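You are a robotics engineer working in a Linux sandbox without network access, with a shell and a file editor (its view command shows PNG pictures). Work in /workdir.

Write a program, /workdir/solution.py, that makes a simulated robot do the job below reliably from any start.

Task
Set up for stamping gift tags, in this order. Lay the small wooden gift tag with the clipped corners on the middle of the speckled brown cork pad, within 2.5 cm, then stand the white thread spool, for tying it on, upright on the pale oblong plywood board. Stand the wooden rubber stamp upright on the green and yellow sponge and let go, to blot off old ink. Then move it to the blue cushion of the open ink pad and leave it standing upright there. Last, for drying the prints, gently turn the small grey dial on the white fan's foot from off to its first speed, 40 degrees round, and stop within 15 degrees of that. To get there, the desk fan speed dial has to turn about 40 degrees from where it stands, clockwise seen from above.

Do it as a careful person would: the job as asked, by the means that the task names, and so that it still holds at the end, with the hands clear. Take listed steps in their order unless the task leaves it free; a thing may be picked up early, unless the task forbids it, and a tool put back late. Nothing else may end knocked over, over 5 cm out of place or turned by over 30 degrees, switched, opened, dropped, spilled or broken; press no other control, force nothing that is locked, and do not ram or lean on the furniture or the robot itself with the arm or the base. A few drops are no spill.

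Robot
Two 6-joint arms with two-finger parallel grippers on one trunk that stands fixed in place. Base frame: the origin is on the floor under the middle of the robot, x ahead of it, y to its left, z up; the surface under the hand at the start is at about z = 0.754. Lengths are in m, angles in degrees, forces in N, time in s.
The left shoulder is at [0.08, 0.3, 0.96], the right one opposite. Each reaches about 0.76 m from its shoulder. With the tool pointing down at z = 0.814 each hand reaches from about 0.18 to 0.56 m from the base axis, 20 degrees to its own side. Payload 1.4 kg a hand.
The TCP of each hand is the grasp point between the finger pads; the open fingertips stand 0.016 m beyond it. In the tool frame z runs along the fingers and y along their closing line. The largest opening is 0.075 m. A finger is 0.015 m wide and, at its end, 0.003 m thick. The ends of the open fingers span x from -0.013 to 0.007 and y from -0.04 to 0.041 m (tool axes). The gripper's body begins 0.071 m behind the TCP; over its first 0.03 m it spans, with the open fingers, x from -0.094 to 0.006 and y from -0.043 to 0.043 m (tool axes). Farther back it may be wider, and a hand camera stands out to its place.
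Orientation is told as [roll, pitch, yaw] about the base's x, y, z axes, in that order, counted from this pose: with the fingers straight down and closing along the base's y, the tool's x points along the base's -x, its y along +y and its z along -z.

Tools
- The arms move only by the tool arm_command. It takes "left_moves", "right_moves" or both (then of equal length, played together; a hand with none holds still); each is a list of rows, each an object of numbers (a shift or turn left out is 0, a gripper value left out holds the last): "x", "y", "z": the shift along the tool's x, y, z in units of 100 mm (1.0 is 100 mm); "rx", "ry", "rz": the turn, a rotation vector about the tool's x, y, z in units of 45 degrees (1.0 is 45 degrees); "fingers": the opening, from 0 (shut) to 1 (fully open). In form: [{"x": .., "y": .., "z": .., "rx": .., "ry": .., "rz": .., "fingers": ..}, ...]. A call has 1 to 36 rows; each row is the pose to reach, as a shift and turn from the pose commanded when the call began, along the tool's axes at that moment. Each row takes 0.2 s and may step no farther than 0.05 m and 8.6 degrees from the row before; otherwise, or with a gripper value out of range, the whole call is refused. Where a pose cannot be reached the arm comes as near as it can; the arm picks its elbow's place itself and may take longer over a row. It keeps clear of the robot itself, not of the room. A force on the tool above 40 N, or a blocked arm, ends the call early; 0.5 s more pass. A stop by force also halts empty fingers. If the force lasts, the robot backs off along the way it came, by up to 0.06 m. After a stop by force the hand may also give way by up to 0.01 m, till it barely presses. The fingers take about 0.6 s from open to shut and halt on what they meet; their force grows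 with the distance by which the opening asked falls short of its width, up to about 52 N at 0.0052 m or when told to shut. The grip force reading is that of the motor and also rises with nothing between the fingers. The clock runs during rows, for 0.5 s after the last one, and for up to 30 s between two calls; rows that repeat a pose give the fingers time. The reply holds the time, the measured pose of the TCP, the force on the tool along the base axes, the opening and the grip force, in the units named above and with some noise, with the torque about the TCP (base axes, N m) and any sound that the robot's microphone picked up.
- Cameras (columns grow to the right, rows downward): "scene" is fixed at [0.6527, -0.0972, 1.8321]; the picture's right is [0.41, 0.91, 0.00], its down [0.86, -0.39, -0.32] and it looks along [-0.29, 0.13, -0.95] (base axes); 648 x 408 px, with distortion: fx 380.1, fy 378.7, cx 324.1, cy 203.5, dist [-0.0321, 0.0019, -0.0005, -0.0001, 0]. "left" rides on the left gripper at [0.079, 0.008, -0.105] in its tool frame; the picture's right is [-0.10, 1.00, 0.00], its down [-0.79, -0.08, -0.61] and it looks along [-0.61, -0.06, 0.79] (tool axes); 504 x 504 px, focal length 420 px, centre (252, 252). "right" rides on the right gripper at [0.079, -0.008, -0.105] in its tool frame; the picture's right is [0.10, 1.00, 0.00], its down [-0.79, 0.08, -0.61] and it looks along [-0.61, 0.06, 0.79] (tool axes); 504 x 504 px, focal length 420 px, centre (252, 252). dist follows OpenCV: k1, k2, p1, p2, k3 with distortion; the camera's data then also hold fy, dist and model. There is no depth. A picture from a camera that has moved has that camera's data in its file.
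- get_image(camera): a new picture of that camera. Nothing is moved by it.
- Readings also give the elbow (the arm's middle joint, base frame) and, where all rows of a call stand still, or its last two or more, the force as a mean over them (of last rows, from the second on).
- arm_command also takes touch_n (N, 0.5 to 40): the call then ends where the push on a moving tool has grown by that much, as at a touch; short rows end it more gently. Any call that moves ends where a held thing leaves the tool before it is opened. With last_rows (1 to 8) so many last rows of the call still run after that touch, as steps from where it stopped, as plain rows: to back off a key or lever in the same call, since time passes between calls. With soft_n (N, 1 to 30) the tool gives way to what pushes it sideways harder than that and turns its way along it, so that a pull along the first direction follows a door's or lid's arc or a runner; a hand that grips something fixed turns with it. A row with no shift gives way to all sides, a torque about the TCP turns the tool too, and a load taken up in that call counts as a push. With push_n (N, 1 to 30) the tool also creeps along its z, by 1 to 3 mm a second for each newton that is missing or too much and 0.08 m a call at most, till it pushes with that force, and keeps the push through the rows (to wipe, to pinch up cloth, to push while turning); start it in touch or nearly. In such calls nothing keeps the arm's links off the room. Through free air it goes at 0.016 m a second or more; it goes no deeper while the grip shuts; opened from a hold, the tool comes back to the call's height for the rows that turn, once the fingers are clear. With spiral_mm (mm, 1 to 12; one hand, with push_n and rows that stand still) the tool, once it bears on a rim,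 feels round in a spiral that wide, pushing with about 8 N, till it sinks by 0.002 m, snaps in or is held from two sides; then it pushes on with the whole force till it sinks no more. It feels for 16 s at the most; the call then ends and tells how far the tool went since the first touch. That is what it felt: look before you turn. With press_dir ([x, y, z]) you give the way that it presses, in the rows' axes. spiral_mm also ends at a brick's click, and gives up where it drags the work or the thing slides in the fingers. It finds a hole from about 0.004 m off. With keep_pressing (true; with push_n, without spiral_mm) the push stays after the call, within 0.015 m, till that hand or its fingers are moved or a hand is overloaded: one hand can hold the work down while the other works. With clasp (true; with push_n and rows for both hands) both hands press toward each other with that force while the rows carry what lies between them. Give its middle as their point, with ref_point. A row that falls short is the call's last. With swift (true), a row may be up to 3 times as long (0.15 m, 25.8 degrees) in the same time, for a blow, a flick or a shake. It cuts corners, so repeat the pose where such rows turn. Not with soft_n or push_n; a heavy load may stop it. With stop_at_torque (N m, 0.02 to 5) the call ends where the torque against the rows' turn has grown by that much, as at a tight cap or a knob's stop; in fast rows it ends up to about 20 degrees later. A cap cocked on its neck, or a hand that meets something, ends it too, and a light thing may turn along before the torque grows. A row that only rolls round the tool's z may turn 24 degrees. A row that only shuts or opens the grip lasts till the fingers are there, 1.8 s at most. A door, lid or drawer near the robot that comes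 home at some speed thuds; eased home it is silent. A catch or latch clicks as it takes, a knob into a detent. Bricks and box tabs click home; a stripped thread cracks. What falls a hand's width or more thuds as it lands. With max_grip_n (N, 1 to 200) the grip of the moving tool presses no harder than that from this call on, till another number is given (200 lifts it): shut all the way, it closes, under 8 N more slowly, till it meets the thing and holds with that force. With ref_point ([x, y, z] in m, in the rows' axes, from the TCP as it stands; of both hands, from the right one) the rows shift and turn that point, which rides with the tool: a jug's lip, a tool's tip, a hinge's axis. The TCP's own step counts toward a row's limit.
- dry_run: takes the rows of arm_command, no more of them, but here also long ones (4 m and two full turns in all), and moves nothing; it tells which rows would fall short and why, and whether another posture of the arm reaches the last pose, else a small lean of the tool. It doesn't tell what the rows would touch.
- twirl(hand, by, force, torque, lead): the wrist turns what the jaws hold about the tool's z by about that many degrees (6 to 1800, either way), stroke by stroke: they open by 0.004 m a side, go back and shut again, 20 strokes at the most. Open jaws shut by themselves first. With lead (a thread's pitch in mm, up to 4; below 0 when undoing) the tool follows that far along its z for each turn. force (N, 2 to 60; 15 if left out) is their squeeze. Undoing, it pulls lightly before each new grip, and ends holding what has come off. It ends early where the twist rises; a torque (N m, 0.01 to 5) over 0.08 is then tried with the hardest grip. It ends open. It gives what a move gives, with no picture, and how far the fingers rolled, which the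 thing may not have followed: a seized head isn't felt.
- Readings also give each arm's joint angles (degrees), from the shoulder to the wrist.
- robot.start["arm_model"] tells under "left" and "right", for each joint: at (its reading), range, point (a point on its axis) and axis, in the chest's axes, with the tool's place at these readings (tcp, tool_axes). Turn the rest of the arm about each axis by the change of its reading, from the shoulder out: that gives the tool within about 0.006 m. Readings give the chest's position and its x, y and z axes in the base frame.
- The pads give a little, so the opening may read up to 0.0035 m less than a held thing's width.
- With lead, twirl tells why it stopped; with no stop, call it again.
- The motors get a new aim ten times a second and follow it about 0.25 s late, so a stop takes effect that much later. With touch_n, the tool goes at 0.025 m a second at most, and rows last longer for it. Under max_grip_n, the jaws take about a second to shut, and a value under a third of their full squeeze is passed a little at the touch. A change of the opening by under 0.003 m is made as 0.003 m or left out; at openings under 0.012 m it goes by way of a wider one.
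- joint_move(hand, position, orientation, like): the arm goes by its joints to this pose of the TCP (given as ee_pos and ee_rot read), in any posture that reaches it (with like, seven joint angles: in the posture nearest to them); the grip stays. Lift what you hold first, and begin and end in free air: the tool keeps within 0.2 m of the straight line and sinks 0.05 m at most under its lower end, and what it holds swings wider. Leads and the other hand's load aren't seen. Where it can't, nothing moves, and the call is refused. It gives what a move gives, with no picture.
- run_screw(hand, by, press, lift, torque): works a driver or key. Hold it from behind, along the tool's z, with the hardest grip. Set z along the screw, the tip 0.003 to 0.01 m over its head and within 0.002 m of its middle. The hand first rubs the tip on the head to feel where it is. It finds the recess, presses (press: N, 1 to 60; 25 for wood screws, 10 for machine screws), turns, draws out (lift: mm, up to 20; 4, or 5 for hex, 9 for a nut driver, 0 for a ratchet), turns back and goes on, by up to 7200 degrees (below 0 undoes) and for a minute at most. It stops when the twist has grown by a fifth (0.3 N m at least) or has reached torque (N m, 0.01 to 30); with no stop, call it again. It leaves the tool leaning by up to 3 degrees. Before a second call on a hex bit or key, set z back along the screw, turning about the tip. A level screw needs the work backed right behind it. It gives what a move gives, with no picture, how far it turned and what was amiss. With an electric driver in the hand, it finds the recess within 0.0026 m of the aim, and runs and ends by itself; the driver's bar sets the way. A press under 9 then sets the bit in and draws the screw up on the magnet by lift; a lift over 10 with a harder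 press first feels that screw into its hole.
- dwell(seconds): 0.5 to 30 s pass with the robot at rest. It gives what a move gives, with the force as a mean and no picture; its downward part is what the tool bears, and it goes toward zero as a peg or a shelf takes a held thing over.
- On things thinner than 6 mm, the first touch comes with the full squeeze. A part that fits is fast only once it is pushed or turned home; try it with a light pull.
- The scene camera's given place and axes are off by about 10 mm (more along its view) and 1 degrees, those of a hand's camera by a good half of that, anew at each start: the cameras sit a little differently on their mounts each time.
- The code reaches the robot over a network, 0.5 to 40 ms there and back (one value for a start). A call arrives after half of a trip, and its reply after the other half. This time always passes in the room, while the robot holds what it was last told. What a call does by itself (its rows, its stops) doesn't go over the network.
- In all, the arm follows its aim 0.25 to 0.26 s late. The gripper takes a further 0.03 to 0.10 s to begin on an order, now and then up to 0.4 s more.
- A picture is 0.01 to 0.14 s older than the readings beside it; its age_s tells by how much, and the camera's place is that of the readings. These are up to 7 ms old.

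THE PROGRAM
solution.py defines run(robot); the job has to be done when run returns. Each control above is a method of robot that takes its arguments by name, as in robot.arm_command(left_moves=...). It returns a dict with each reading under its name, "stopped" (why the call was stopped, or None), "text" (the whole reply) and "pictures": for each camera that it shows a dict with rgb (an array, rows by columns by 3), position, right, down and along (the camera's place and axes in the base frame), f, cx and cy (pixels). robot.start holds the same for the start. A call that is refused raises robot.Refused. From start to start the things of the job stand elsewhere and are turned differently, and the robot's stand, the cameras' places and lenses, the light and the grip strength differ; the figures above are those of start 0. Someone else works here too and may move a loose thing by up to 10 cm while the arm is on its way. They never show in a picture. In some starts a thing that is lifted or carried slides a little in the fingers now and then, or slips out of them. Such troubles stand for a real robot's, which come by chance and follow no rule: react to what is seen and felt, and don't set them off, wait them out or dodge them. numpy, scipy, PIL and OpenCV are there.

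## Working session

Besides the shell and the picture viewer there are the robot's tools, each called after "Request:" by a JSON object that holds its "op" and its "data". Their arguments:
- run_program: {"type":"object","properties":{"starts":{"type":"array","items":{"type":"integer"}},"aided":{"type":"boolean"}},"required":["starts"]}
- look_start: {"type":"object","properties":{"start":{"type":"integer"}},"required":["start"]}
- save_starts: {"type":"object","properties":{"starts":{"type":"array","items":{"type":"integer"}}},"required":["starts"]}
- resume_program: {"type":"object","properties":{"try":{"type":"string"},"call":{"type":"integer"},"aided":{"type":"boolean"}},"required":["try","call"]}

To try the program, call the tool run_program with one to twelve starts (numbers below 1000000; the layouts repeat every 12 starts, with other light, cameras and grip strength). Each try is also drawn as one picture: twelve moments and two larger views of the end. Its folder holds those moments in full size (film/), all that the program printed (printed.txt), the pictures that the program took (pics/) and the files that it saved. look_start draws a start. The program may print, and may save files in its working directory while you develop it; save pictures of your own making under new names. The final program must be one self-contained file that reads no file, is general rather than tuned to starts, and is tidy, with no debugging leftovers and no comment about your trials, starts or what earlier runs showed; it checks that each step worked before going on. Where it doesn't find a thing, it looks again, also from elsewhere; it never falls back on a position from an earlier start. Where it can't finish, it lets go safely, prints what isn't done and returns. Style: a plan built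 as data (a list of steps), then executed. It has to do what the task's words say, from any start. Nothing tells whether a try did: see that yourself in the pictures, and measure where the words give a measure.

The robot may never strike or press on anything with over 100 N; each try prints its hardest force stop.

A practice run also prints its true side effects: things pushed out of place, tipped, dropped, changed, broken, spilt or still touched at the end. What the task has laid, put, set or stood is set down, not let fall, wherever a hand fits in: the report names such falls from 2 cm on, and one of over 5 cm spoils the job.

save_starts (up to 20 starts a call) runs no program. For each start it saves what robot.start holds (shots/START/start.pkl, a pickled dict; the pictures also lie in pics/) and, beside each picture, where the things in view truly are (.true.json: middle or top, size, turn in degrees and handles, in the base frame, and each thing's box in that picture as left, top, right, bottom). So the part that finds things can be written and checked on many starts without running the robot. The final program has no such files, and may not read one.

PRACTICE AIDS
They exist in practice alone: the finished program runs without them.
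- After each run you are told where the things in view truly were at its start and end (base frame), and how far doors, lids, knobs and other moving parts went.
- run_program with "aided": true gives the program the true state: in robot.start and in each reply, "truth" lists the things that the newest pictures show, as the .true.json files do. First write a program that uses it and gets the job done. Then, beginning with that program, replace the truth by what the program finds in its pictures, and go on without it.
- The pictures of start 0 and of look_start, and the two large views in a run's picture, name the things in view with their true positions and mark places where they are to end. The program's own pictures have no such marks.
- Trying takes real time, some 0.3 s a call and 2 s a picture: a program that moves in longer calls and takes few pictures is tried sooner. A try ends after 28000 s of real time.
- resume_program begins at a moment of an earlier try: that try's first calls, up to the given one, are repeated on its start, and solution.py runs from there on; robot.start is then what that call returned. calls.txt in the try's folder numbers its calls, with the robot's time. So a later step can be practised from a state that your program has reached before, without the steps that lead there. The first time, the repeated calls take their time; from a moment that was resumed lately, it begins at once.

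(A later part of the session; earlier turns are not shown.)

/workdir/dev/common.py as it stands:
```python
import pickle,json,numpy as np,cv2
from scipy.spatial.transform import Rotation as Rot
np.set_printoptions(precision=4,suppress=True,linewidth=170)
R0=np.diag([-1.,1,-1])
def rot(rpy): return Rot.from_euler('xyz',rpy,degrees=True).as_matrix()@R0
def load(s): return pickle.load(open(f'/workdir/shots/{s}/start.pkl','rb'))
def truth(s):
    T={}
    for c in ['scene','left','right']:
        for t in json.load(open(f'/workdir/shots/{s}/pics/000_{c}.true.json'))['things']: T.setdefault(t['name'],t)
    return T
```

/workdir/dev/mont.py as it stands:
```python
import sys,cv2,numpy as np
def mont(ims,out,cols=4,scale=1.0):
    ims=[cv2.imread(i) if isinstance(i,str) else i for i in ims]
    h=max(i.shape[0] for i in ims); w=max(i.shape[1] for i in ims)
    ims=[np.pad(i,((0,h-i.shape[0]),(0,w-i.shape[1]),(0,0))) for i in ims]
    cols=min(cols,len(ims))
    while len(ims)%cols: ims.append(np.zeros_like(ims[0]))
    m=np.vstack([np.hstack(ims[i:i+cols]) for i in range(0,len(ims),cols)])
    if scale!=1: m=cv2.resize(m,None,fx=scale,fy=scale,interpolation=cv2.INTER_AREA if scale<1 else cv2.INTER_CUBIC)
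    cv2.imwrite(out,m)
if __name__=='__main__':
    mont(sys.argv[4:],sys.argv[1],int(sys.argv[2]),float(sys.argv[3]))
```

```bash
cd /workdir && cat src/e_space.py src/f_arm.py src/g_eyes.py
```

```text
# ---------------------------------------------------------------- room to move

OPENING = 0.075
CAGE_HEIGHT = 0.265
TIP_BALLS = [(.002, .014, .002), (-.006, .014, .002)]      # x, z, radius
FINGER_BALLS = [(.002, 0, .004), (-.016, 0, .004), (0, -.02, .007), (-.03, -.02, .007), (-.003, -.045, .01),
                (-.048, -.047, .01), (-.007, -.07, .013), (-.046, -.07, .013), (-.086, -.073, .012)]
BODY_BALLS = [*((x, y, -.086, .016) for x in (-.081, -.044, -.009) for y in (-.028, 0, .028)),
              (-.044, 0, -.13, .036), (-.044, 0, -.185, .04), (-.095, 0, -.185, .038), (-.044, 0, -.25, .05),
              (.02, 0, -.125, .016), (.055, 0, -.125, .013), (.092, 0, -.122, .015)]


def hand_balls(gap=OPENING, tips=True):
    """Balls (x, y, z, radius) that fill the hand, in the tool's frame."""
    return np.array(BODY_BALLS + [(x, side * (gap / 2 + radius), z, radius) for side in (-1, 1)
                                  for x, z, radius in FINGER_BALLS + TIP_BALLS * tips])


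def load_balls(thing, grip):
    """The corners and edges of a held thing, in the tool's frame."""
    steps = (-0.5, 0, 0.5)
    points = np.array([(x, y, z) for x in steps for y in steps for z in (0, 1)]) * thing.size
    return np.c_[apply(inv(grip), points), np.zeros(len(points))]


def box_distance(points, half):
    beyond = np.abs(points) - half
    return norm(np.maximum(beyond, 0), axis=-1) + np.minimum(beyond.max(axis=-1), 0)


class Space:
    """Distances to what a hand could hit: known things, and clutter wherever no picture showed bare table."""
    CELL, CORNER, CELLS, CLUTTER = 0.01, np.array([0.05, -0.75, 0.005]), (95, 150, 22), 11

    def __init__(self, world):
        self.world, self.sights, self.field = world, [], None

    def note(self, view):
        """Keeps a picture's word on where nothing stands: bare table, and the known things that it shows."""
        bare = np.uint8(view.masks["table"])
        for thing in view.seen - {DIAL}:
            placed = self.world.placed(view, thing)
            if view.camera == "scene":
                view.paint(bare, [apply(placed, slab(thing.size[0] + 0.02, thing.size[1] + 0.02, 0, thing.size[2]))])
            elif thing.size[2] < 0.04:
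                bare |= cv2.dilate(view.paint(np.zeros_like(bare), [apply(placed, thing.points)]), np.ones((7, 7)))
        bare = cv2.morphologyEx(bare, cv2.MORPH_CLOSE, np.ones((3, 3))) & (view.hidden == 0)
        self.sights = [*self.sights[-60:], (view, cv2.distanceTransform(np.pad(bare, 1), cv2.DIST_L2, 3))]
        self.field = None

    def carve(self):
        cells = np.indices((*self.CELLS[:2], self.CLUTTER)).reshape(3, -1).T
        for view, bare in self.sights:
            points = apply(inv(self.world.eye(view)), cells * self.CELL + self.CORNER + self.world.table * UP)
            columns, rows = np.int32(np.clip(view.project(points) + 1.5, 0, np.array(bare.shape[::-1]) - 1)).T
            cells = cells[bare[rows, columns] * points[:, 2] < 0.008 * view.focal[0]]
        if FOOT in self.world.known:
            beside_fan = norm((cells * self.CELL + self.CORNER - self.world.place(FOOT))[:, :2], axis=1) > 0.125
            cells = cells[beside_fan]
        free = np.ones(self.CELLS, bool)
        free[tuple(cells.T)] = False
        self.field = ndimage.distance_transform_edt(free) * self.CELL

    def from_clutter(self, points):
        if self.field is None:
            self.carve()
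        cells = (points - self.CORNER - self.world.table * UP) / self.CELL
        return ndimage.map_coordinates(self.field, np.moveaxis(cells, -1, 0), order=1, mode="nearest")

    def from_solids(self, points, ignore=()):
        """Distance from the table, the robot's stand, the things of the job and the fan's cage and foot."""
        world = self.world
        stand = world.chains["left"].base
        distances = [points[..., 2] - world.table,
                     box_distance(points - [stand[0] - 0.1, 0, 0], [0.175, stand[1] + 0.15, world.table + 0.14])]
        for thing in world.known - {FOOT, DIAL, *ignore}:
            half = np.array(thing.size) / 2
            distances.append(box_distance(apply(inv(world.pose(thing)), points) - half[2] * UP, half))
        if FOOT in world.known:
            foot = world.place(FOOT)
            around = np.stack([norm((points - foot)[..., :2], axis=-1), points[..., 2] - world.table], axis=-1)
            distances.append(box_distance(around, [FOOT.size[0] / 2, 0.02]))
            if DIAL in world.known:
                dial = world.place(DIAL)
                local = apply(inv(frame([*dial[:2], world.table + CAGE_HEIGHT]) @ turn("z", heading(foot - dial))), points)
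                around = np.stack([local[..., 0] - 0.065, norm(local[..., 1:], axis=-1)], axis=-1)
                distances.append(box_distance(around, [0.03, 0.084]) - 0.05)
            else:
                distances.append(box_distance(around - [0, CAGE_HEIGHT], [0.15, 0.15]))
        return np.min(distances, axis=0)

    def risk(self, poses, balls, ignore=(), margin=0.02):
        """For each tool pose: 0 if the balls keep the margin, about 1 where they graze, far more where they hit."""
        points = apply(poses, balls[:, :3])
        solid = (self.from_solids(points, ignore) - balls[:, 3]).min(axis=-1)
        clutter = np.maximum(0, 1 - (self.from_clutter(points) - balls[:, 3]) / margin) ** 2
        return (np.maximum(0, 1 - solid / margin) ** 2 + np.maximum(0, -solid) * 2000
                + clutter.max(axis=-1) + 0.1 * clutter.sum(axis=-1))


# ---------------------------------------------------------------- moving an arm

HOVER = 0.035


class Setback(Exception):
    """Something didn't go as planned; the step looks again and starts over."""


class Arm:
    """One arm, steered by where its tool truly is."""

    def __init__(self, robot, world, space, hand):
        self.robot, self.world, self.space, self.hand = robot, world, space, hand
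        self.chain = world.chains[hand]
        self.held = self.grip = None
        self.shunned = []
        self.read(robot.start)

    def read(self, reply):
        self.posture = np.radians(reply[self.hand + "_joint angles"])[self.chain.joints]
        self.reading = read_pose(reply, self.hand)
        self.gap = reply[self.hand + "_finger_gap"]
        self.force = np.array(reply[self.hand + "_wrist_force"])
        self.stopped = reply.get("stopped")

    @property
    def offsets(self):
        return self.world.belief[self.hand + " joints"]

    @property
    def pose(self):
        return self.world.tool(self.hand, self.posture, self.reading)

    @property
    def balls(self):
        hand = hand_balls(self.gap)
        return hand if self.held is None else np.vstack([hand, load_balls(self.held, self.grip)])

    def solve(self, poses):
        """Postures for true poses, and how many degrees their readings stay from the joints' ends."""
        postures, room = self.chain.inverse(poses)
        read = postures - self.offsets
        return postures, np.minimum(room, np.minimum(read - self.chain.low, self.chain.high - read).min(axis=1) / DEG)

    def effort(self, poses, ignore=(), hover=HOVER, margin=0.02):
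        """How awkward it is to work at each of the poses, coming from above; infinite where it can't be done."""
        flat, balls = poses.reshape(-1, 4, 4), hand_balls()
        lowest = (flat[:, 2, :3] @ balls[:, :3].T + flat[:, 2, 3:] - balls[:, 3]).min(axis=1)
        near = norm(flat[:, :2, 3] - self.chain.base[:2], axis=1) < 0.78
        level = (np.abs(flat[:, 2, 1]) < 0.09) & (flat[:, 2, 2] < -0.2)
        fit = np.nonzero(near & level & (lowest > self.world.table - 0.002))[0]
        costs = np.full(len(flat), np.inf)
        if len(fit):
            _, first, copies = np.unique(flat[fit].round(4).reshape(-1, 16), axis=0, return_index=True, return_inverse=True)
            work = flat[fit[first]]
            above = raised(work, hover)
            above[:, :2, 3] += 0.015 * (work[:, :2, 3] - self.chain.base[:2])
            room = np.minimum(self.solve(work)[1], self.solve(above)[1])
            balls = hand_balls(tips=False)
            cost = (self.space.risk(work, balls, ignore, margin) + 0.5 * self.space.risk(above, balls, ignore, margin)
                    + np.maximum(0, 1 - room / 15) ** 2 + 0.5 * (1 + work[:, 2, 2]))
            for pose in self.shunned:
                cost += 0.5 * (norm((work - pose)[:, :3, 3], axis=1) < 0.08) * (angle_between(work, pose) < 18)
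            costs[fit] = np.where((room > 2) & (cost < 8), cost, np.inf)[copies.ravel()]
        return costs.reshape(poses.shape[:-2])

    def send(self, rows, **options):
        self.read(self.robot.arm_command(**{self.hand + "_moves": rows}, **options))
        if self.held and abs(self.gap - self.held.hold[1]) > 0.012:
            self.held, lost = None, self.held
            raise Setback(f"the {lost.name} left the fingers")

    def follow(self, postures, pace=0.03, **options):
        """Runs through postures at `pace` metres a row, easing in and out. Ends early at a stop."""
        postures = np.vstack([self.posture + self.offsets, postures])
        dense = np.vstack([np.linspace(a, b, 8, endpoint=False) for a, b in zip(postures, postures[1:])] + [postures[-1:]])
        poses = self.chain.forward(dense)
        steps = inv(poses[:-1]) @ poses[1:]
        effort = np.maximum(norm(steps[:, :3, 3], axis=1) / pace, Rotation.from_matrix(steps[:, :3, :3]).magnitude() / DEG / 5.5)
        run = np.r_[0, np.cumsum(effort + 1e-9)]
        stride = np.r_[0.5, np.ones(int(run[-1])), 0.5, 0]
        stops = np.cumsum(stride) / stride.sum() * run[-1]
        readings = self.chain.forward(np.column_stack([np.interp(stops, run, joint) for joint in dense.T]) - self.offsets)
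        for part in np.array_split(readings, 1 + len(readings) // 36):
            rows = [untwist(step) * ([10] * 3 + [4 / np.pi] * 3) for step in inv(self.reading) @ part]
            self.send([dict(zip(("x", "y", "z", "rx", "ry", "rz"), row.tolist())) for row in rows], **options)
            if self.stopped:
                return

    def line(self, goal, pace=0.02, **options):
        """Moves the tool straight to a pose."""
        step = untwist(inv(self.pose) @ goal)
        shares = np.linspace(0, 1, 2 + int(norm(step[:3]) / 0.02))[1:]
        postures, _ = self.solve(np.array([self.pose @ twist(share * step) for share in shares]))
        self.follow(postures, pace, **options)

    def miss(self, goal):
        """How far the tool is from a pose, counting a degree as two millimetres."""
        step = untwist(inv(self.pose) @ goal)
        return max(norm(step[:3]), 0.002 * norm(step[3:]) / DEG)

    def settle(self, goal, within=0.0012):
        """Makes up for what the soft joints have left of the way to a pose."""
        for _ in range(3):
            if self.miss(goal) < within or self.stopped:
                break
            self.line(goal)

    def touch_down(self, goal):
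        """Lowers the tool till it bears lightly on what it should meet at about this pose."""
        self.settle(raised(goal, 0.012), 0.002)
        free, heights = self.force[2], [self.pose[2, 3] - goal[2, 3]]
        while heights[-1] > -0.01 and len(heights) < 14:
            self.line(raised(goal, heights[-1] - 0.004) if heights[-1] > 0.005 else raised(self.pose, -0.004))
            heights.append(self.pose[2, 3] - goal[2, 3])
            log("touch", np.round(np.array(heights[-2:]) * 1000, 1), self.force)
            steps = 2 if heights[-1] < 0.005 else 4
            slowed = heights[-2] - heights[-1] < 0.002
            stalled = len(heights) > steps and heights[-1 - steps] - heights[-1] < 0.0035
            if self.stopped or slowed and (stalled or self.force[2] > free + 8):
                return
        raise Setback(f"the {self.hand} hand felt nothing where it was to set down")

    def route(self, goal):
        """Postures on the lowest, shortest way to a pose that keeps clear of things."""
        start = self.pose
        ends, _ = self.solve(goal)
        first, last = self.posture + self.offsets, ends[0]
        middle = self.chain.forward((first + last) / 2)
        across = np.cross(UP, goal[:3, 3] - start[:3, 3])
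        across /= max(norm(across), 0.1)
        routes = [(0.0, np.array([first, last]))]
        for rise in (-0.02, 0.01, 0.04, 0.07, 0.1, 0.14):
            level = max(start[2, 3], goal[2, 3]) + rise
            for side in (0, 0.05, -0.05, 0.1, -0.1, 0.16, -0.16):
                vias = [raised(pose, max(0, level - pose[2, 3])) for pose in (start, frame(side * across) @ middle, goal)]
                routes.append((0.05 + 3 * (rise + 0.02) + abs(side), np.array(vias)))
        vias, room = self.solve(np.concatenate([poses for _, poses in routes[1:]]))
        best = []
        for index, (cost, _) in enumerate(routes):
            chosen = slice(max(0, 3 * index - 3), 3 * index)
            postures = np.vstack([first, vias[chosen][room[chosen] > 0], last])
            dense = np.vstack([np.linspace(a, b, 12 if index else 40) for a, b in zip(postures, postures[1:])])
            poses = self.chain.forward(dense)
            lengths = norm(np.gradient(apply(poses, np.array([-0.02, 0, -0.05])), axis=0), axis=1)
            best.append((cost + 40 * self.space.risk(poses, self.balls) @ lengths, index, postures[1:]))
        return min(best)[2]

    def travel(self, goal, within=0.0012):
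        """Brings the tool to a pose in free air."""
        if self.miss(goal) > within:
            self.follow(self.route(goal), 0.02 if self.held else 0.03)
            self.settle(goal, within)
            if self.stopped or self.miss(goal) > 0.015:
                self.shunned.append(goal)
                raise Setback(f"the {self.hand} hand was held up on its way ({self.stopped or 'it fell short'})")

    def fingers(self, gap, force=200):
        """Opens or shuts the fingers where they are."""
        self.send([{"fingers": gap / OPENING}] * 3, max_grip_n=force)

    def park(self):
        side = np.sign(self.chain.base[1])
        self.travel(aim([*(self.chain.base[:2] + [0.19, 0.25 * side]), TABLE + 0.19], 50 * side), 0.012)


# ---------------------------------------------------------------- looking

WORKPLACE = np.array([0.45, 0.05]), 0.48                    # middle and radius
NEAR, MIDWAY, FAR = (0.25, 0), (0.33, 15), (0.36, 38)       # reach and tilt of a hand that looks from above
SURVEY = [("right", 35, NEAR), ("right", 48, MIDWAY), ("right", 38, FAR), ("right", 8, FAR),
          ("left", -15, NEAR), ("left", -52, MIDWAY), ("left", -12, MIDWAY), ("left", -5, FAR)]
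SEARCH = [("left", -35, FAR), ("left", -55, NEAR), ("left", 22, NEAR), ("left", 22, MIDWAY), ("left", 25, FAR),
          ("right", 60, NEAR), ("right", 5, NEAR), ("right", 10, MIDWAY), *SURVEY]


class Eyes:
    """Takes the pictures, and puts the cameras where they can see."""

    def __init__(self, robot, world, space, arms):
        self.robot, self.world, self.space, self.arms = robot, world, space, arms

    def use(self, arm):
        """Makes room for one arm, or with None for the scene camera."""
        for other in self.arms.values():
            if other is not arm and not other.held:
                other.park()

    def snap(self, camera, wanted=()):
        """Takes a picture and seeks the wanted things in it; others that show serve as landmarks."""
        world, arm = self.world, self.arms.get(camera)
        lens = self.robot.get_image(camera=camera)["pictures"][camera]
        if arm is None:
            view = View(camera, lens)
        else:
            view = View(camera, lens, arm.posture, lens_pose(lens) @ inv(world.mounts[camera]), arm.gap)
            world.admit(view, [apply(inv(arm.grip), part) for part in arm.held.parts] if arm.held else ())
        for thing in THINGS:
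            world.confirm(view, thing, 0.2 if thing in wanted else 0.85)
        for thing in wanted:
            if thing in world.known - view.seen:
                gone = world.vacant(view, thing)
                if not world.seek(view, thing, world.place(thing), thing.size[0] / 2 + (0.12 if gone else 0.02)) and gone:
                    world.forget(thing)
            elif thing is DIAL and DIAL not in world.known and FOOT in view.seen:
                world.seek(view, DIAL, world.place(FOOT), FOOT.size[0] / 2)
            elif thing is not DIAL and thing not in world.known:
                world.seek(view, thing, *WORKPLACE)
        self.space.note(view)
        log("snap", view, wanted)
        return view

    def overview(self):
        self.use(None)
        held = {arm.held for arm in self.arms.values()}
        return self.snap("scene", [thing for thing in LOOSE if thing not in held])

    def look_down(self, hand, azimuth, stance, wanted):
        arm, (reach, tilt) = self.arms[hand], stance
        self.use(arm)
        arm.travel(frame([*arm.chain.base[:2], TABLE + 0.19]) @ turn("z", azimuth) @ aim([reach, 0, 0], 0, tilt), 0.015)
        self.snap(hand, wanted)

    def survey(self):
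        """Looks the table over from above and with both hands, which also tells how true each arm reads."""
        self.overview()
        for hand, azimuth, stance in SURVEY:
            self.look_down(hand, azimuth, stance, [thing for thing in (*LOOSE, FOOT) if thing not in self.world.known])

    def find(self, thing):
        """Unless it is known where a thing is, seeks it from above, and then with the hands all over the table."""
        if thing not in self.world.known and thing in LOOSE:
            self.overview()
        for hand, azimuth, stance in SEARCH:
            if thing not in self.world.known:
                self.look_down(hand, azimuth, stance, [thing])
        if thing not in self.world.known:
            raise Setback(f"the {thing.name} is nowhere to be seen")

    def viewpoint(self, arm, thing, like, avoid):
        """A tool pose, if may be turned like another, that has a thing in plain view beyond the fingertips."""
        spot, ray = self.world.place(thing), apply(self.world.mounts[arm.hand], np.outer([0, 1], [0, -0.24, 0.97]))
        radial = heading(spot - arm.chain.base)
        turns = np.array([aim([0, 0, 0], radial + azimuth, tilt)
                          for azimuth in range(-100, 101, 10) for tilt in range(-10, 51, 10)])
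        ranges = max(0.19, thing.size[0] + 0.1) + np.array([0, 0.03, 0.07, 0.12, 0.18])
        poses = np.array([frame(spot) @ turns @ frame(-ray[0] - far * (ray[1] - ray[0])) for far in ranges])
        lenses = apply(poses, ray[0])
        sight = np.array([spot + share * (lenses - spot) for share in np.arange(0.25, 1, 0.08)])
        blocked = np.minimum(self.space.from_solids(sight, [thing]), self.space.from_clutter(sight)) < 0.012
        costs = arm.effort(poses, hover=0, margin=0.04) + 2 * ranges[:, None] + 0.1 * blocked.sum(axis=0)
        if like is not None:
            costs += 0.004 * angle_between(poses, like)
        for pose in avoid:
            costs += 0.03 * np.maximum(0, 25 - angle_between(poses, pose))
        if not np.isfinite(costs.min()):
            raise Setback(f"the {arm.hand} hand can't get a look at the {thing.name}")
        return poses[np.unravel_index(costs.argmin(), costs.shape)]

    def inspect(self, arm, thing, like=None, looks=1):
        """Measures a thing, and what it rests on, from close by with the hand that is to work on it."""
        tried = []
        for _ in range(looks + 3):
            if thing is not DIAL:
                self.find(thing)
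            if thing not in self.world.known:
                break
            self.use(arm)
            expected = self.world.place(thing)
            pose = self.viewpoint(arm, thing, like, tried)
            arm.travel(pose, 0.004)
            wanted = [FOOT, DIAL] if thing in (FOOT, DIAL) else [self.world.support(thing, expected), thing]
            seen = thing in self.snap(arm.hand, [each for each in wanted if each]).seen
            if seen and norm(self.world.place(thing) - expected) > 0.035:
                continue
            tried.append(pose)
            looks -= seen
            if not looks:
                return
        self.world.forget(thing)
        raise Setback(f"the {thing.name} doesn't show from close by")

    def glance(self, arm, thing, hover):
        """With a load in the hand, gets a look past it at a thing that lies under the pose `hover`."""
        view = self.snap(arm.hand, [thing])
        if thing in self.world.known:
            steps, shares = np.arange(-0.16, 0.17, 0.02), np.linspace(-0.5, 0.5, 5)
            poses = np.array([frame([x, y, z]) @ hover for x in steps for y in steps for z in (0, 0.03)])
            top = np.array([(x, y, 1) for x in shares for y in shares]) * thing.size
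            shown = view.shown(apply(inv(poses @ self.world.mounts[arm.hand]) @ self.world.pose(thing), top))
            detour = norm((poses - hover)[:, :3, 3] * [1, 1, 3], axis=1) + norm((poses - arm.pose)[:, :3, 3], axis=1) / 2
            costs = arm.effort(poses, hover=0) + self.space.risk(poses, arm.balls) + 3 * detour - 4 * np.minimum(shown, 0.65)
            log("glance", shown.max(), shown[costs.argmin()])
            arm.travel(poses[costs.argmin()], 0.006)
            self.snap(arm.hand, [thing])
```

```bash
cd /workdir && cat src/h_job.py; cat dev/logger.py; cat dev/exp1.py; cat mk.sh dev/ov.sh
```

```text
# ---------------------------------------------------------------- the job

@dataclass(frozen=True)
class Carry:
    """Set a thing down, upright, on the middle of another."""
    thing: Thing
    onto: Thing
    within: float           # how far off the middle it may end
    overhang: float         # how far its foot may stick out over the edge

    def __str__(self):
        return f"put the {self.thing.name} on the {self.onto.name}"


@dataclass(frozen=True)
class Turn:
    """Turn the dial clockwise."""
    degrees: float
    within: float

    def __str__(self):
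        return f"turn the {DIAL.name} by {self.degrees} degrees"


PLAN = [Carry(TAG, CORK, within=0.019, overhang=0.04),
        Carry(SPOOL, BOARD, within=0.035, overhang=-0.005),
        Carry(STAMP, SPONGE, within=0.022, overhang=0.012),
        Carry(STAMP, INK, within=0.02, overhang=0.0),
        Turn(degrees=40, within=5)]


def grips(thing, lying):
    """Tool poses, in a thing's frame, at which the fingers can take it."""
    if thing is TAG:
        poses = np.array([aim([0, 0, 0], azimuth, tilt) for azimuth in (0, 180) for tilt in range(-20, 31, 10)])
        tips = apply(poses, np.array([[-.008, 0, .016], [.004, 0, .016]]))
        poses[:, :3, 3] = -np.c_[tips[..., :2].mean(axis=1), tips[..., 2].min(axis=1)]
        return poses
    return np.array([aim(thing.hold[0] * UP, azimuth, tilt) for azimuth in range(0, 360, 10)
                     for tilt in range(-90, 91, 5)]) @ frame([0.004, 0, -0.007 * lying])


def overhang(thing, onto, poses):
    """How far the thing's foot sticks out over a support's edge, at poses in the support's frame."""
    corners = apply(poses, slab(*thing.size[:2], 0))
    return (np.abs(corners[..., :2]) - np.array(onto.size[:2]) / 2).max(axis=(-1, -2))


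class Job:
    def __init__(self, robot):
        self.troubles = Setback, robot.Refused
        self.world = World(robot.start)
        self.space = Space(self.world)
        self.arms = {hand: Arm(robot, self.world, self.space, hand) for hand in HANDS}
        self.eyes = Eyes(robot, self.world, self.space, self.arms)
        self.dial_off = None

    # ---- carrying

    def holds(self, step):
        """Whether, by what was last seen, the thing stands where the step wants it."""
        if not {step.thing, step.onto} <= self.world.known:
            return False
        pose = inv(self.world.pose(step.onto)) @ self.world.pose(step.thing)
        log("holds", str(step), pose[:3, 3], pose[2, 2], overhang(step.thing, step.onto, pose))
        return (norm(pose[:2, 3]) < step.within and overhang(step.thing, step.onto, pose) < step.overhang
                and abs(pose[2, 3] - step.onto.size[2]) < 0.006 and pose[2, 2] > np.cos(10 * DEG))

    def goals(self, step):
        """Poses in which the step may leave its thing, and a cost for those that sit askew."""
        support = self.world.pose(step.onto)
        turns = np.array([turn("z", yaw) for yaw in range(0, 360, 10)])
        out = overhang(step.thing, step.onto, turns)
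        top = frame(support[:3, 3] + step.onto.size[2] * UP) @ turn("z", heading(support[:, 0]))
        fit = out < step.overhang - 0.007
        return top @ turns[fit], 20 * (out[fit] - out.min()) * bool(step.thing.stances[0].period)

    def rests(self, thing, near):
        """Poses on clear spots of the table at which a thing can be put by, and their costs."""
        spots = np.array([[x, y, self.world.table] for x in np.arange(0.25, 0.56, 0.02) for y in np.arange(-0.3, 0.41, 0.02)])
        probes = spots[:, None] + lathe((0, 0.012), (0.03, 0.012), (thing.size[0] / 2 + 0.02, 0.012))[::4]
        room = np.minimum(self.space.from_solids(probes, [thing]), self.space.from_clutter(probes) / 2).min(axis=1)
        costs, poses = norm(spots - near, axis=1) + 200 * np.maximum(0, 0.01 - room), []
        for _ in range(5):
            spot, cost = spots[costs.argmin()], costs.min()
            poses += [(frame(spot) @ turn("z", yaw) @ frame(stance.height * UP) @ turn("x", stance.lean), cost)
                      for stance in thing.stances[:2] for yaw in range(0, 360, 20)]
            costs[norm(spots - spot, axis=1) < 0.09] = np.inf
        return np.array([pose for pose, _ in poses]), np.array([cost for _, cost in poses])

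    def ways(self, thing, starts, goals, costs):
        """For each pose in `starts`, the best way to take the thing to one of the goals: (cost, arm, grip, goal)."""
        best = [(np.inf, None, None, None)] * len(starts)
        holds = grips(thing, lying=np.any(starts[:, 2, 2] < 0.8))
        for arm in self.arms.values():
            here = arm.effort(starts[:, None] @ holds, [thing])
            usable = np.isfinite(here).any(axis=0)
            if usable.any():
                there = arm.effort(goals[:, None] @ holds[usable], [thing]) + costs[:, None]
                totals = here[:, usable] + there.min(axis=0)
                for index, choice in enumerate(totals.argmin(axis=1)):
                    if totals[index, choice] < best[index][0]:
                        best[index] = totals[index, choice], arm, holds[usable][choice], goals[there[:, choice].argmin()]
        return best

    def choose(self, step):
        """The arm, grip and goal for a step, and whether that goal is just a halt to take the thing anew."""
        thing, start = step.thing, self.world.pose(step.thing)[None]
        goals, costs = self.goals(step)
        for later in PLAN[PLAN.index(step) + 1:]:
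            if isinstance(later, Carry) and later.thing is thing and later.onto in self.world.known:
                costs = costs + np.minimum([way[0] for way in self.ways(thing, goals, *self.goals(later))], 10)
        direct = self.ways(thing, start, goals, costs)[0]
        log("choose", direct)
        if np.isfinite(direct[0]):
            return *direct[1:], False
        rests, rest_costs = self.rests(thing, start[0, :3, 3])
        halted = self.ways(thing, start, rests, rest_costs + [way[0] for way in self.ways(thing, rests, goals, costs)])[0]
        log("halted", halted)
        if not np.isfinite(halted[0]):
            raise Setback(f"no hand can take the {thing.name} to the {step.onto.name}")
        return *halted[1:], True

    def close_in(self, arm, thing, work):
        """Hovers over the pose `work()` till a last look leaves it where it is, and gives that pose."""
        for _ in range(4):
            pose = work()
            arm.travel(raised(pose, HOVER), 0.003)
            self.eyes.snap(arm.hand, [thing])
            if thing not in self.world.known and arm.held:
                self.eyes.snap("scene", [thing])
            if thing not in self.world.known:
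                break
            if norm((work() - pose)[:3, 3]) < 0.012 and angle_between(work(), pose) < 12:
                return work()
        raise Setback(f"the {thing.name} has been moved")

    def take(self, arm, thing, grip):
        first = self.world.pose(thing) @ grip

        def work():
            spins = np.array([turn("z", spin) for spin in range(0, 360, 180 if thing is TAG else 2)])
            poses = self.world.pose(thing) @ spins @ grip
            pose = poses[angle_between(poses, first).argmin()]
            if not np.isfinite(arm.effort(pose, [thing])):
                raise Setback(f"the {thing.name} now calls for another grip")
            return pose

        pose = self.close_in(arm, thing, work)
        if thing is TAG:
            if self.world.support(TAG, pose[:3, 3]):
                arm.fingers(TAG.hold[1] + 0.008)
            arm.touch_down(pose)
        else:
            arm.settle(pose, 0.002)
        log("take", arm, pose)
        if arm.miss(pose) < 0.008:
            arm.fingers(0, thing.hold[2])
        if not -0.007 < arm.gap - thing.hold[1] < 0.003:
            arm.shunned.append(pose)
            raise Setback(f"the fingers didn't close on the {thing.name}")
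        grip = inv(self.world.pose(thing)) @ arm.pose
        arm.held, arm.grip = thing, grip @ frame([0, apply(inv(grip), thing.hold[0] * UP)[1], 0])
        self.world.known.remove(thing)
        arm.line(raised(arm.pose, HOVER), 0.012)

    def put(self, arm, goal):
        """Sets the held thing down at a pose, lets go and rises."""
        thing = arm.held
        arm.touch_down(goal @ arm.grip)
        log("put", arm, goal @ arm.grip)
        self.world.expect(thing, goal)
        arm.held = None
        arm.fingers(OPENING)
        arm.line(raised(arm.pose, HOVER + 0.01), 0.012)

    def best_goal(self, arm, goals, costs):
        costs = costs + arm.effort(goals @ arm.grip)
        if not np.isfinite(costs.min()):
            raise Setback(f"the {arm.held.name} can't be set down as it is held")
        return goals[costs.argmin()]

    def carry(self, step):
        thing, onto, world = step.thing, step.onto, self.world
        self.eyes.find(onto)
        self.eyes.find(thing)
        arm, grip, goal, halt = self.choose(step)
        if not halt and world.support(thing, world.place(thing)) is not onto:
            self.eyes.inspect(arm, onto, goal @ grip)
        self.eyes.inspect(arm, thing, world.pose(thing) @ grip)
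        if self.holds(step):
            return True
        self.eyes.find(onto)
        arm, grip, goal, halt = self.choose(step)
        self.eyes.use(arm)
        self.take(arm, thing, grip)
        if halt:
            arm.travel(raised(goal @ arm.grip, HOVER), 0.003)
        else:
            def work():
                goals, costs = self.goals(step)
                return self.best_goal(arm, goals, costs + 0.01 * angle_between(goals, goal)) @ arm.grip

            self.eyes.glance(arm, onto, raised(work(), HOVER))
            if onto not in world.known:
                self.eyes.snap("scene", [onto])
            if onto not in world.known:
                raise Setback(f"the {onto.name} has been moved")
            goal = self.close_in(arm, onto, work) @ inv(arm.grip)
        self.put(arm, goal)
        self.eyes.inspect(arm, thing, arm.pose)
        return self.holds(step)

    # ---- turning the dial

    def dial_grip(self, azimuth, tilt):
        return aim(self.world.pose(DIAL)[:3, 3] + DIAL.hold[0] * UP, azimuth, tilt) @ frame([0.001, 0, -0.01])

    def stroke(self, arm, degrees):
        """The safest swing of so many degrees clockwise round the dial, as (cost, azimuths, tilt)."""
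        azimuths, balls = np.arange(-90, 91, 2), hand_balls(DIAL.hold[1] + 0.01, tips=False)
        span, options = max(1, round(abs(degrees) / 2)), []
        for tilt in range(50, 69, 2):
            poses = np.array([self.dial_grip(azimuth, tilt) for azimuth in azimuths])
            risks = np.where(arm.solve(poses)[1] > 4, self.space.risk(poses, balls), np.inf)
            swings = np.lib.stride_tricks.sliding_window_view(risks, span + 1)
            costs = swings.max(axis=1) + swings.mean(axis=1)
            middle = azimuths[costs.argmin()] + span
            options.append((costs.min(), list(np.linspace(middle + degrees / 2, middle - degrees / 2, 4)), tilt))
        return min(options)

    def dial_setting(self):
        """The dial's angle on the fan, clockwise."""
        return heading(self.world.place(FOOT) - self.world.place(DIAL)) - heading(self.world.pose(DIAL)[:, 0])

    def turn_dial(self, step):
        world = self.world
        self.eyes.find(FOOT)
        arm = min(self.arms.values(), key=lambda arm: norm(world.place(FOOT) - arm.chain.base))
        if DIAL not in world.known:
            self.eyes.inspect(arm, FOOT)
        if DIAL not in world.known:
            arm.shunned.append(arm.pose)
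            raise Setback(f"the {DIAL.name} doesn't show")
        self.eyes.inspect(arm, DIAL, looks=2)
        if self.dial_off is None:
            self.dial_off = self.dial_setting()
        turned = wrapped(self.dial_setting() - self.dial_off - 45, 180) + 45
        missing = step.degrees - turned
        log("dial", turned, self.dial_setting())
        if abs(missing) < step.within:
            return True
        degrees = missing / np.ceil(abs(missing) / 23)
        cost, azimuths, tilt = self.stroke(arm, degrees)
        log("stroke", cost, azimuths, tilt)
        if not np.isfinite(cost):
            raise Setback(f"the {DIAL.name} is out of reach")
        pose, back = self.dial_grip(azimuths[0], tilt), frame([0, 0, -0.04])
        arm.fingers(DIAL.hold[1] + 0.02)
        arm.travel(pose @ back)
        arm.line(pose, 0.01)
        arm.settle(pose)
        log("at dial", arm, pose)
        if arm.miss(pose) < 0.005:
            arm.fingers(0, DIAL.hold[2])
        log("shut", arm, pose)
        if abs(arm.gap - DIAL.hold[1]) < 0.004:
            centre, start = frame(world.pose(DIAL)[:3, 3]), arm.pose
            for azimuth in azimuths[1:]:
                arm.line(centre @ turn("z", azimuth - azimuths[0]) @ inv(centre) @ start, 0.01)
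                log("swing", arm, centre @ turn("z", azimuth - azimuths[0]) @ inv(centre) @ start)
                if arm.stopped or norm((arm.pose - start)[:3, 3]) > 0.012:
                    break
            world.belief.mean[world.belief.slots[DIAL][3]] += wrapped(heading(arm.pose[:, 2]) - heading(start[:, 2])) * DEG
        world.belief.loosen(DIAL, [0.005, 0.005, 0, 10 * DEG, 0, 0, 0])
        world.belief.loosen(FOOT, [0.005, 0.005, 0, 0, 0, 0, 0])
        arm.fingers(DIAL.hold[1] + 0.025)
        arm.line(arm.pose @ back, 0.01)
        arm.line(arm.pose @ back)
        arm.fingers(OPENING)
        return False

    # ---- running the plan

    def let_go(self):
        """Leaves both hands empty and open, clear of what they were at."""
        for arm in self.arms.values():
            if arm.held:
                goal = self.best_goal(arm, *self.rests(arm.held, arm.pose[:3, 3]))
                arm.travel(raised(goal @ arm.grip, HOVER), 0.003)
                self.put(arm, goal)
            elif arm.gap < OPENING - 0.003:
                arm.fingers(OPENING)
                arm.line(raised(arm.pose, HOVER))

    def attempt(self, action, tries=3):
        """Runs an action till it gets through without a setback and doesn't answer False; says whether it did."""
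        for _ in range(tries):
            try:
                if action() is not False:
                    return True
            except self.troubles as trouble:
                print(f"Setback: {trouble}.")
        return False

    def work_at(self, step):
        """One go at a step; says whether it is then seen to be done."""
        self.let_go()
        return bool(self.carry(step) if isinstance(step, Carry) else self.turn_dial(step))

    def execute(self, plan):
        """Takes the steps in their order; gives those that aren't done."""
        for index, step in enumerate(plan):
            if not self.attempt(lambda: self.work_at(step), tries=10):
                return plan[index:]
            print(f"Done: {step}.")
        return []

    def lapsed(self, plan):
        """The steps whose result is to last, but doesn't show from above with the hands clear."""
        seen = self.eyes.overview().seen
        lasting = {step.thing: step for step in plan if isinstance(step, Carry)}
        return [step for step in lasting.values() if step.thing not in seen or not self.holds(step)]


def run(robot):
    job = Job(robot)
    log("job", job)
    job.attempt(job.eyes.survey)
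    undone = job.execute(PLAN)
    if not undone:
        job.attempt(lambda: undone.extend(job.execute(job.lapsed(PLAN))))
    job.attempt(job.let_go)
    job.attempt(lambda: job.eyes.use(None))
    for step in undone:
        print(f"Not done: {step}.")


# ---- development logging
import pickle, time, traceback
np.set_printoptions(precision=4, suppress=True, linewidth=200)
_S = {"views": [], "n": 0}
_NAMES = {TAG:'plywood gift tag',CORK:'cork pad',BOARD:'plywood base board',SPOOL:'thread spool',SPONGE:'sponge',INK:'ink',STAMP:'rubber stamp',FOOT:'desk fan',DIAL:'desk fan speed dial'}
def _pose(p):
    z=p[:3,2]; tilt=np.degrees(np.arccos(np.clip(-z[2],-1,1))); az=heading(p[:3,1])-90
    tilt*=np.sign(z[0]*np.cos(az*DEG)+z[1]*np.sin(az*DEG)+1e-9)
    return f"({p[0,3]:.3f},{p[1,3]:.3f},{p[2,3]:.3f} az{wrapped(az):.0f} t{tilt:.0f})"
def log(kind, *a):
    if kind == "job": _S["job"] = a[0]; return
    job = _S["job"]; w = job.world; head = f"[{_S['robot'].n} {time.process_time():.0f}s]"
    if kind == "snap":
        v, wanted = a; T = {t['name']: t for t in _S['robot'].truth or []}; out = ''
        for th in THINGS:
            if th in v.seen:
                p = w.pose(th); t = T.get(_NAMES[th]); c = apply(p, np.array([0,0,th.size[2]/2]))
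                out += f" {th.name.split()[-1]}{'*' if th in wanted else ''}{'(lying)' if p[2,2]<.8 else ''}"
                if t:
                    e = (c - t.get('centre', t.get('top'))) * 1000; out += f":{e[0]:.0f},{e[1]:.0f}"
                    if th is DIAL: out += f" a{-w.belief[th][3]/DEG:.0f}/{t['now']}"
            elif th in wanted: out += f" MISSED-{th.name.split()[-1]}{'' if th in w.known else '-gone'}"
        print(head, v.camera, _pose(job.arms[v.camera].pose) if v.camera != 'scene' else '', out)
        im = v.lens['rgb'][..., ::-1].copy()
        for th in w.known:
            pl = w.placed(v, th)
            if pl[2, 3] > 0.05 and v.shown(apply(pl, th.points)) > 0:
                for q in outline(v, th, pl)[1]: cv2.circle(im, tuple(np.int32(np.clip(q + .5, -1e4, 1e4))), 1 if v.camera!='scene' else 0, (255,255,0) if th in v.seen else (255,0,255), -1)
        cv2.drawContours(im, cv2.findContours(v.hidden, cv2.RETR_LIST, cv2.CHAIN_APPROX_NONE)[0], -1, (0,255,0))
        cv2.putText(im, str(_S['robot'].n), (5, 25), 0, .8, (255,255,255), 2)
        cv2.imwrite(f"ov_{_S['robot'].n:03d}.jpg", im)
        arm = job.arms.get(v.camera)
        _S["views"].append(dict(n=_S['robot'].n, camera=v.camera, lens={k: x for k, x in v.lens.items() if k != 'rgb'}, posture=v.posture, reading=v.reading, gap=v.gap,
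            wanted=[t.name for t in wanted], seen=[t.name for t in v.seen], truth=T, before=_S.get('before'), held=arm and arm.held and (arm.held.name, arm.grip)))
    elif kind in ("choose", "halted"):
        c, arm, grip, goal = a[0]
        print(head, kind, round(c, 2), *((arm.hand, 'put', _pose(goal @ grip)) if arm else ()))
    elif a and isinstance(a[0], Arm):
        arm, p = a
        print(head, kind, _pose(p), 'err', np.round((arm.pose - p)[:3, 3] * 1000, 1), f"{angle_between(arm.pose, p):.1f}deg f", arm.force, 'gap', arm.gap)
    else: print(head, kind, *a)
class _Robot:
    def __init__(s, r): s.r, s.start, s.Refused, s.n, s.truth = r, r.start, r.Refused, 0, None
    def __getattr__(s, name):
        def call(**k):
            reply = getattr(s.r, name)(**k); s.n += 1
            if name == 'get_image':
                s.truth = reply.get('truth'); w = _S['job'].world
                _S['before'] = (w.belief.mean.copy(), w.belief.cov.astype(np.float64), [t.name for t in w.known])
                cv2.imwrite(f"raw_{s.n:03d}.png", reply['pictures'][k['camera']]['rgb'][..., ::-1])
            if reply.get('stopped'): print(f"[{s.n}] STOPPED", reply['stopped'])
            return reply
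        return call
_run = run
def run(robot):
    _S["robot"] = _Robot(robot)
    try: _run(_S["robot"])
    finally:
        st = {k: v for k, v in robot.start.items() if k != 'pictures'}
        st['pictures'] = robot.start['pictures']
        pickle.dump((st, _S["views"]), open("log.pkl", "wb"))
        import sys; sys.stdout.flush(); sys.stdout = sys.__stdout__
_run2 = run
def run(robot):
    import sys
    with open("trace.txt", "w") as f:
        sys.stdout = f
        try: _run2(robot)
        except Exception: traceback.print_exc(file=f); raise
        finally: sys.stdout = sys.__stdout__
    print(*[l for l in open("trace.txt") if not l.startswith(('[', ' '))], sep='')

def run(robot):
    job = Job(robot); log("job", job); w = job.world; arm = job.arms["right"]; left = job.arms["left"]
    job.eyes.survey()
    job.eyes.inspect(arm, FOOT); job.eyes.inspect(arm, DIAL, looks=2)
    d = w.place(DIAL)
    arm.fingers(0.045)
    arm.travel(job.dial_grip(3, 66) @ frame([0, 0, -0.05]))
    left.travel(aim([0.6, d[1] + 0.2, 0.93], -78, 58))
    def look():
        job.eyes.snap("right", [DIAL]); job.eyes.snap("left", [FOOT])
        print("[]", [(t['name'], t.get('centre'), t.get('yaw')) for t in robot.truth if t['name'] in ('desk fan', 'desk fan speed dial')])
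    look()
    for back in (0.02, 0.01, 0):
        pose = raised(job.dial_grip(3, 66), 0.002) @ frame([0, 0, -back])
        arm.line(pose, 0.01); arm.settle(pose, 0.002)
        log("at", arm, pose); look()
#!/bin/sh
cd /workdir; cat src/[a-h]_*.py dev/logger.py > solution.py; python3 -c "import solution"
#!/bin/sh
# ov.sh run cols scale n1 n2 ...
d=$(ls -d /workdir/runs/$1* | head -1); c=$2; s=$3; shift 3; f=""
for n in "$@"; do f="$f $d/ov_$(printf %03d $n).jpg"; done
python3 /workdir/dev/mont.py /workdir/v/a.png $c $s $f
```

```bash
cd /workdir && ls runs | tail -20; d=$(ls -d runs/014* | head -1); cat $d/trace.txt | tail -30; ls $d | head -80; cat dev/core.py
```

```text
002_start1
003_start1
003_start5
003_start7
004_start10
004_start2
004_start8
005_start5
008_start0
009_start0
010_start0
011_start1
011_start2
011_start4
011_start5
012_start1
013_start2
014_start2
[3 5s] scene   sponge*:-21,14 cushion*:-17,12 board*:-16,19 pad*:-17,18 tag*:-19,14 spool*:-20,17 stamp*:-19,12
[5 5s] right (0.260,-0.162,0.951 az34 t-2)  cushion:-10,4 MISSED-foot-gone
[7 6s] right (0.275,-0.058,0.952 az47 t14)  sponge:-9,1 board:-2,5 pad:-5,5 spool:-8,5 MISSED-foot-gone
[9 6s] right (0.344,-0.073,0.949 az38 t38)  cushion:-7,-4 board:-3,2 pad:-6,3 MISSED-foot-gone
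[11 6s] right (0.414,-0.250,0.951 az8 t38)  foot*:-4,-0
[14 7s] left (0.296,0.240,0.957 az-15 t-1)  cushion:-1,-5 pad:-0,1 spool:-2,4
[16 7s] left (0.259,0.046,0.948 az-52 t14)  stamp:-7,-4
[18 8s] left (0.379,0.227,0.948 az-12 t15)  cushion:-4,-2 board:-2,1 pad:-5,2
[20 8s] left (0.421,0.267,0.948 az-5 t38)  cushion:-5,-0
[24 9s] right (0.508,-0.191,0.906 az0 t40)  foot*:-6,-3 dial*:-2,-3 a-1/0.0
[26 9s] right (0.558,-0.203,0.890 az11 t40)  foot*:-7,-3 dial*:-2,-2 a-1/0.0
[29 10s] right (0.521,-0.136,0.909 az-18 t40)  foot*:-5,-2 dial*:-2,-2 a-1/0.0
[36 11s] right (0.610,-0.184,0.829 az3 t65)  dial*:-3,-2 a-1/0.0
[37 11s] left (0.600,0.018,0.932 az-78 t58)  MISSED-foot
[] [('desk fan speed dial', [0.665, -0.18, 0.807], None), ('desk fan', [0.735, -0.18, 0.959], -90.0)]
[39 11s] at (0.634,-0.184,0.823 az3 t66) err [ 0.1 -0.1 -0.8] 0.2deg f [-3.3 -0.2  1.3] gap 0.0451
[40 11s] right (0.634,-0.184,0.821 az3 t66)  dial*:-4,-2 a-0/0.0
[41 11s] left (0.600,0.018,0.932 az-78 t58)  MISSED-foot
[] [('desk fan speed dial', [0.665, -0.18, 0.807], None), ('desk fan', [0.735, -0.18, 0.959], -90.0)]
[42 11s] at (0.643,-0.183,0.819 az3 t66) err [0.2 0.5 0.4] 0.4deg f [-4.4 -0.5  2.4] gap 0.0451
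[43 11s] right (0.642,-0.182,0.818 az3 t66)  dial*:-4,-2 a0/0.0
[44 11s] left (0.600,0.018,0.932 az-78 t58)  MISSED-foot
[] [('desk fan speed dial', [0.665, -0.18, 0.807], None), ('desk fan', [0.735, -0.18, 0.959], -90.0)]
[45 11s] at (0.652,-0.183,0.815 az3 t66) err [0.5 0.7 0.7] 0.2deg f [-6.4 -0.7  1.3] gap 0.0451
[46 12s] right (0.652,-0.182,0.816 az3 t66)  MISSED-dial
[47 12s] left (0.600,0.018,0.932 az-78 t58)  MISSED-foot
[] [('desk fan speed dial', [0.665, -0.18, 0.807], None), ('desk fan', [0.735, -0.18, 0.959], -90.0)]
calls.txt
film
film.png
log.pkl
ov_003.jpg
ov_005.jpg
ov_007.jpg
ov_009.jpg
ov_011.jpg
ov_014.jpg
ov_016.jpg
ov_018.jpg
ov_020.jpg
ov_024.jpg
ov_026.jpg
ov_029.jpg
ov_036.jpg
ov_037.jpg
ov_040.jpg
ov_041.jpg
ov_043.jpg
ov_044.jpg
ov_046.jpg
ov_047.jpg
pics
printed.txt
raw_003.png
raw_005.png
raw_007.png
raw_009.png
raw_011.png
raw_014.png
raw_016.png
raw_018.png
raw_020.png
raw_024.png
raw_026.png
raw_029.png
raw_036.png
raw_037.png
raw_040.png
raw_041.png
raw_043.png
raw_044.png
raw_046.png
raw_047.png
solution.py
trace.txt
from common import *
from mont import mont
import glob,time,sys
def log(*a): pass
for f in sorted(glob.glob('/workdir/src/[a-h]_*.py')): exec(compile(open(f).read(),f,'exec'))
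NAMES={TAG:'plywood gift tag',CORK:'cork pad',BOARD:'plywood base board',SPOOL:'thread spool',SPONGE:'sponge',INK:'ink',STAMP:'rubber stamp',FOOT:'desk fan',DIAL:'desk fan speed dial'}
BY={t.name:t for t in THINGS}
def tpose(T,th):
    t=T.get(NAMES[th])
    if t is None: return None
    c=t.get('centre',t.get('top')); yaw=t.get('yaw',0)
    if th is SPONGE:
        k=np.array(t['corners']); e=[k[1]-k[0],k[2]-k[1]]; yaw=heading(max(e,key=lambda v:norm(v[:2])))
    return np.array([c[0],c[1],yaw])
def mkview(w,cam,pic,st):
    if cam=='scene': v=View(cam,pic)
    else: v=View(cam,pic,np.radians(st[cam+'_joint angles'])[w.chains[cam].joints],read_pose(st,cam),st[cam+'_finger_gap'])
    w.admit(v); return v
def overlay(w,v,things,z=1):
    im=cv2.resize(v.lens['rgb'][...,::-1],None,fx=z,fy=z,interpolation=cv2.INTER_CUBIC)
    for th in things:
        pl=inv(w.eye(v))@w.pose(th)
        if pl[2,3]<0.05: continue
        for p in outline(v,th,pl)[1]: cv2.circle(im,tuple(np.int32(np.clip((p+.5)*z-.5,-1e4,1e4))),0 if z==1 else 1,(255,255,0),-1)
    cs,_=cv2.findContours(v.hidden,cv2.RETR_LIST,cv2.CHAIN_APPROX_NONE)
    cv2.drawContours(im,[np.int32(c*z) for c in cs],-1,(0,255,0))
    return im
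class Fake:
    Refused=KeyError
    def __init__(s,st): s.start=st
    def get_image(s,camera): return {'pictures':{camera:s.lens}}
def rundir(r): return glob.glob(f'/workdir/runs/{r}*')[0]
def replay(r,upto=10**9,restore=True,each=None):
    """Job as it was after the picture of call `upto`"""
    d=rundir(r); st,views=pickle.load(open(d+'/log.pkl','rb')); [p.setdefault('rgb',np.zeros((504,504,3),np.uint8)) for p in st['pictures'].values()]; f=Fake(st); job=Job(f); w=job.world; v=None
    for e in views:
        if e['n']>upto: break
        f.lens=dict(e['lens'],rgb=cv2.imread(f"{d}/raw_{e['n']:03d}.png")[...,::-1])
        if restore: w.belief.mean,w.belief.cov=e['before'][0].copy(),e['before'][1].copy(); w.known={BY[n] for n in e['before'][2]}
        if e['camera']!='scene':
            a=job.arms[e['camera']]; a.posture,a.reading,a.gap=e['posture'],e['reading'],e['gap']
            a.held,a.grip=(BY[e['held'][0]],e['held'][1]) if e['held'] else (None,None)
        wanted=[BY[n] for n in e['wanted']]
        v=job.eyes.snap(e['camera'],wanted)
        if each: each(job,v,e)
    return job,v,e
def heightmap(job):
    sp=job.space; sp.carve(); occ=sp.field==0
    h=(occ*np.arange(1,occ.shape[2]+1)).max(2)
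    im=cv2.applyColorMap(np.uint8(h*23),cv2.COLORMAP_JET); im[h==0]=0
    im=cv2.resize(im,None,fx=6,fy=6,interpolation=cv2.INTER_NEAREST)
    for t in job.world.known:
        p=(apply(job.world.pose(t),slab(*t.size[:2],0))-sp.CORNER)[:,[1,0]]/sp.CELL*6+3
        cv2.polylines(im,[cv2.convexHull(np.int32(p))],True,(255,255,255))
    return im[:520,150:800]
```

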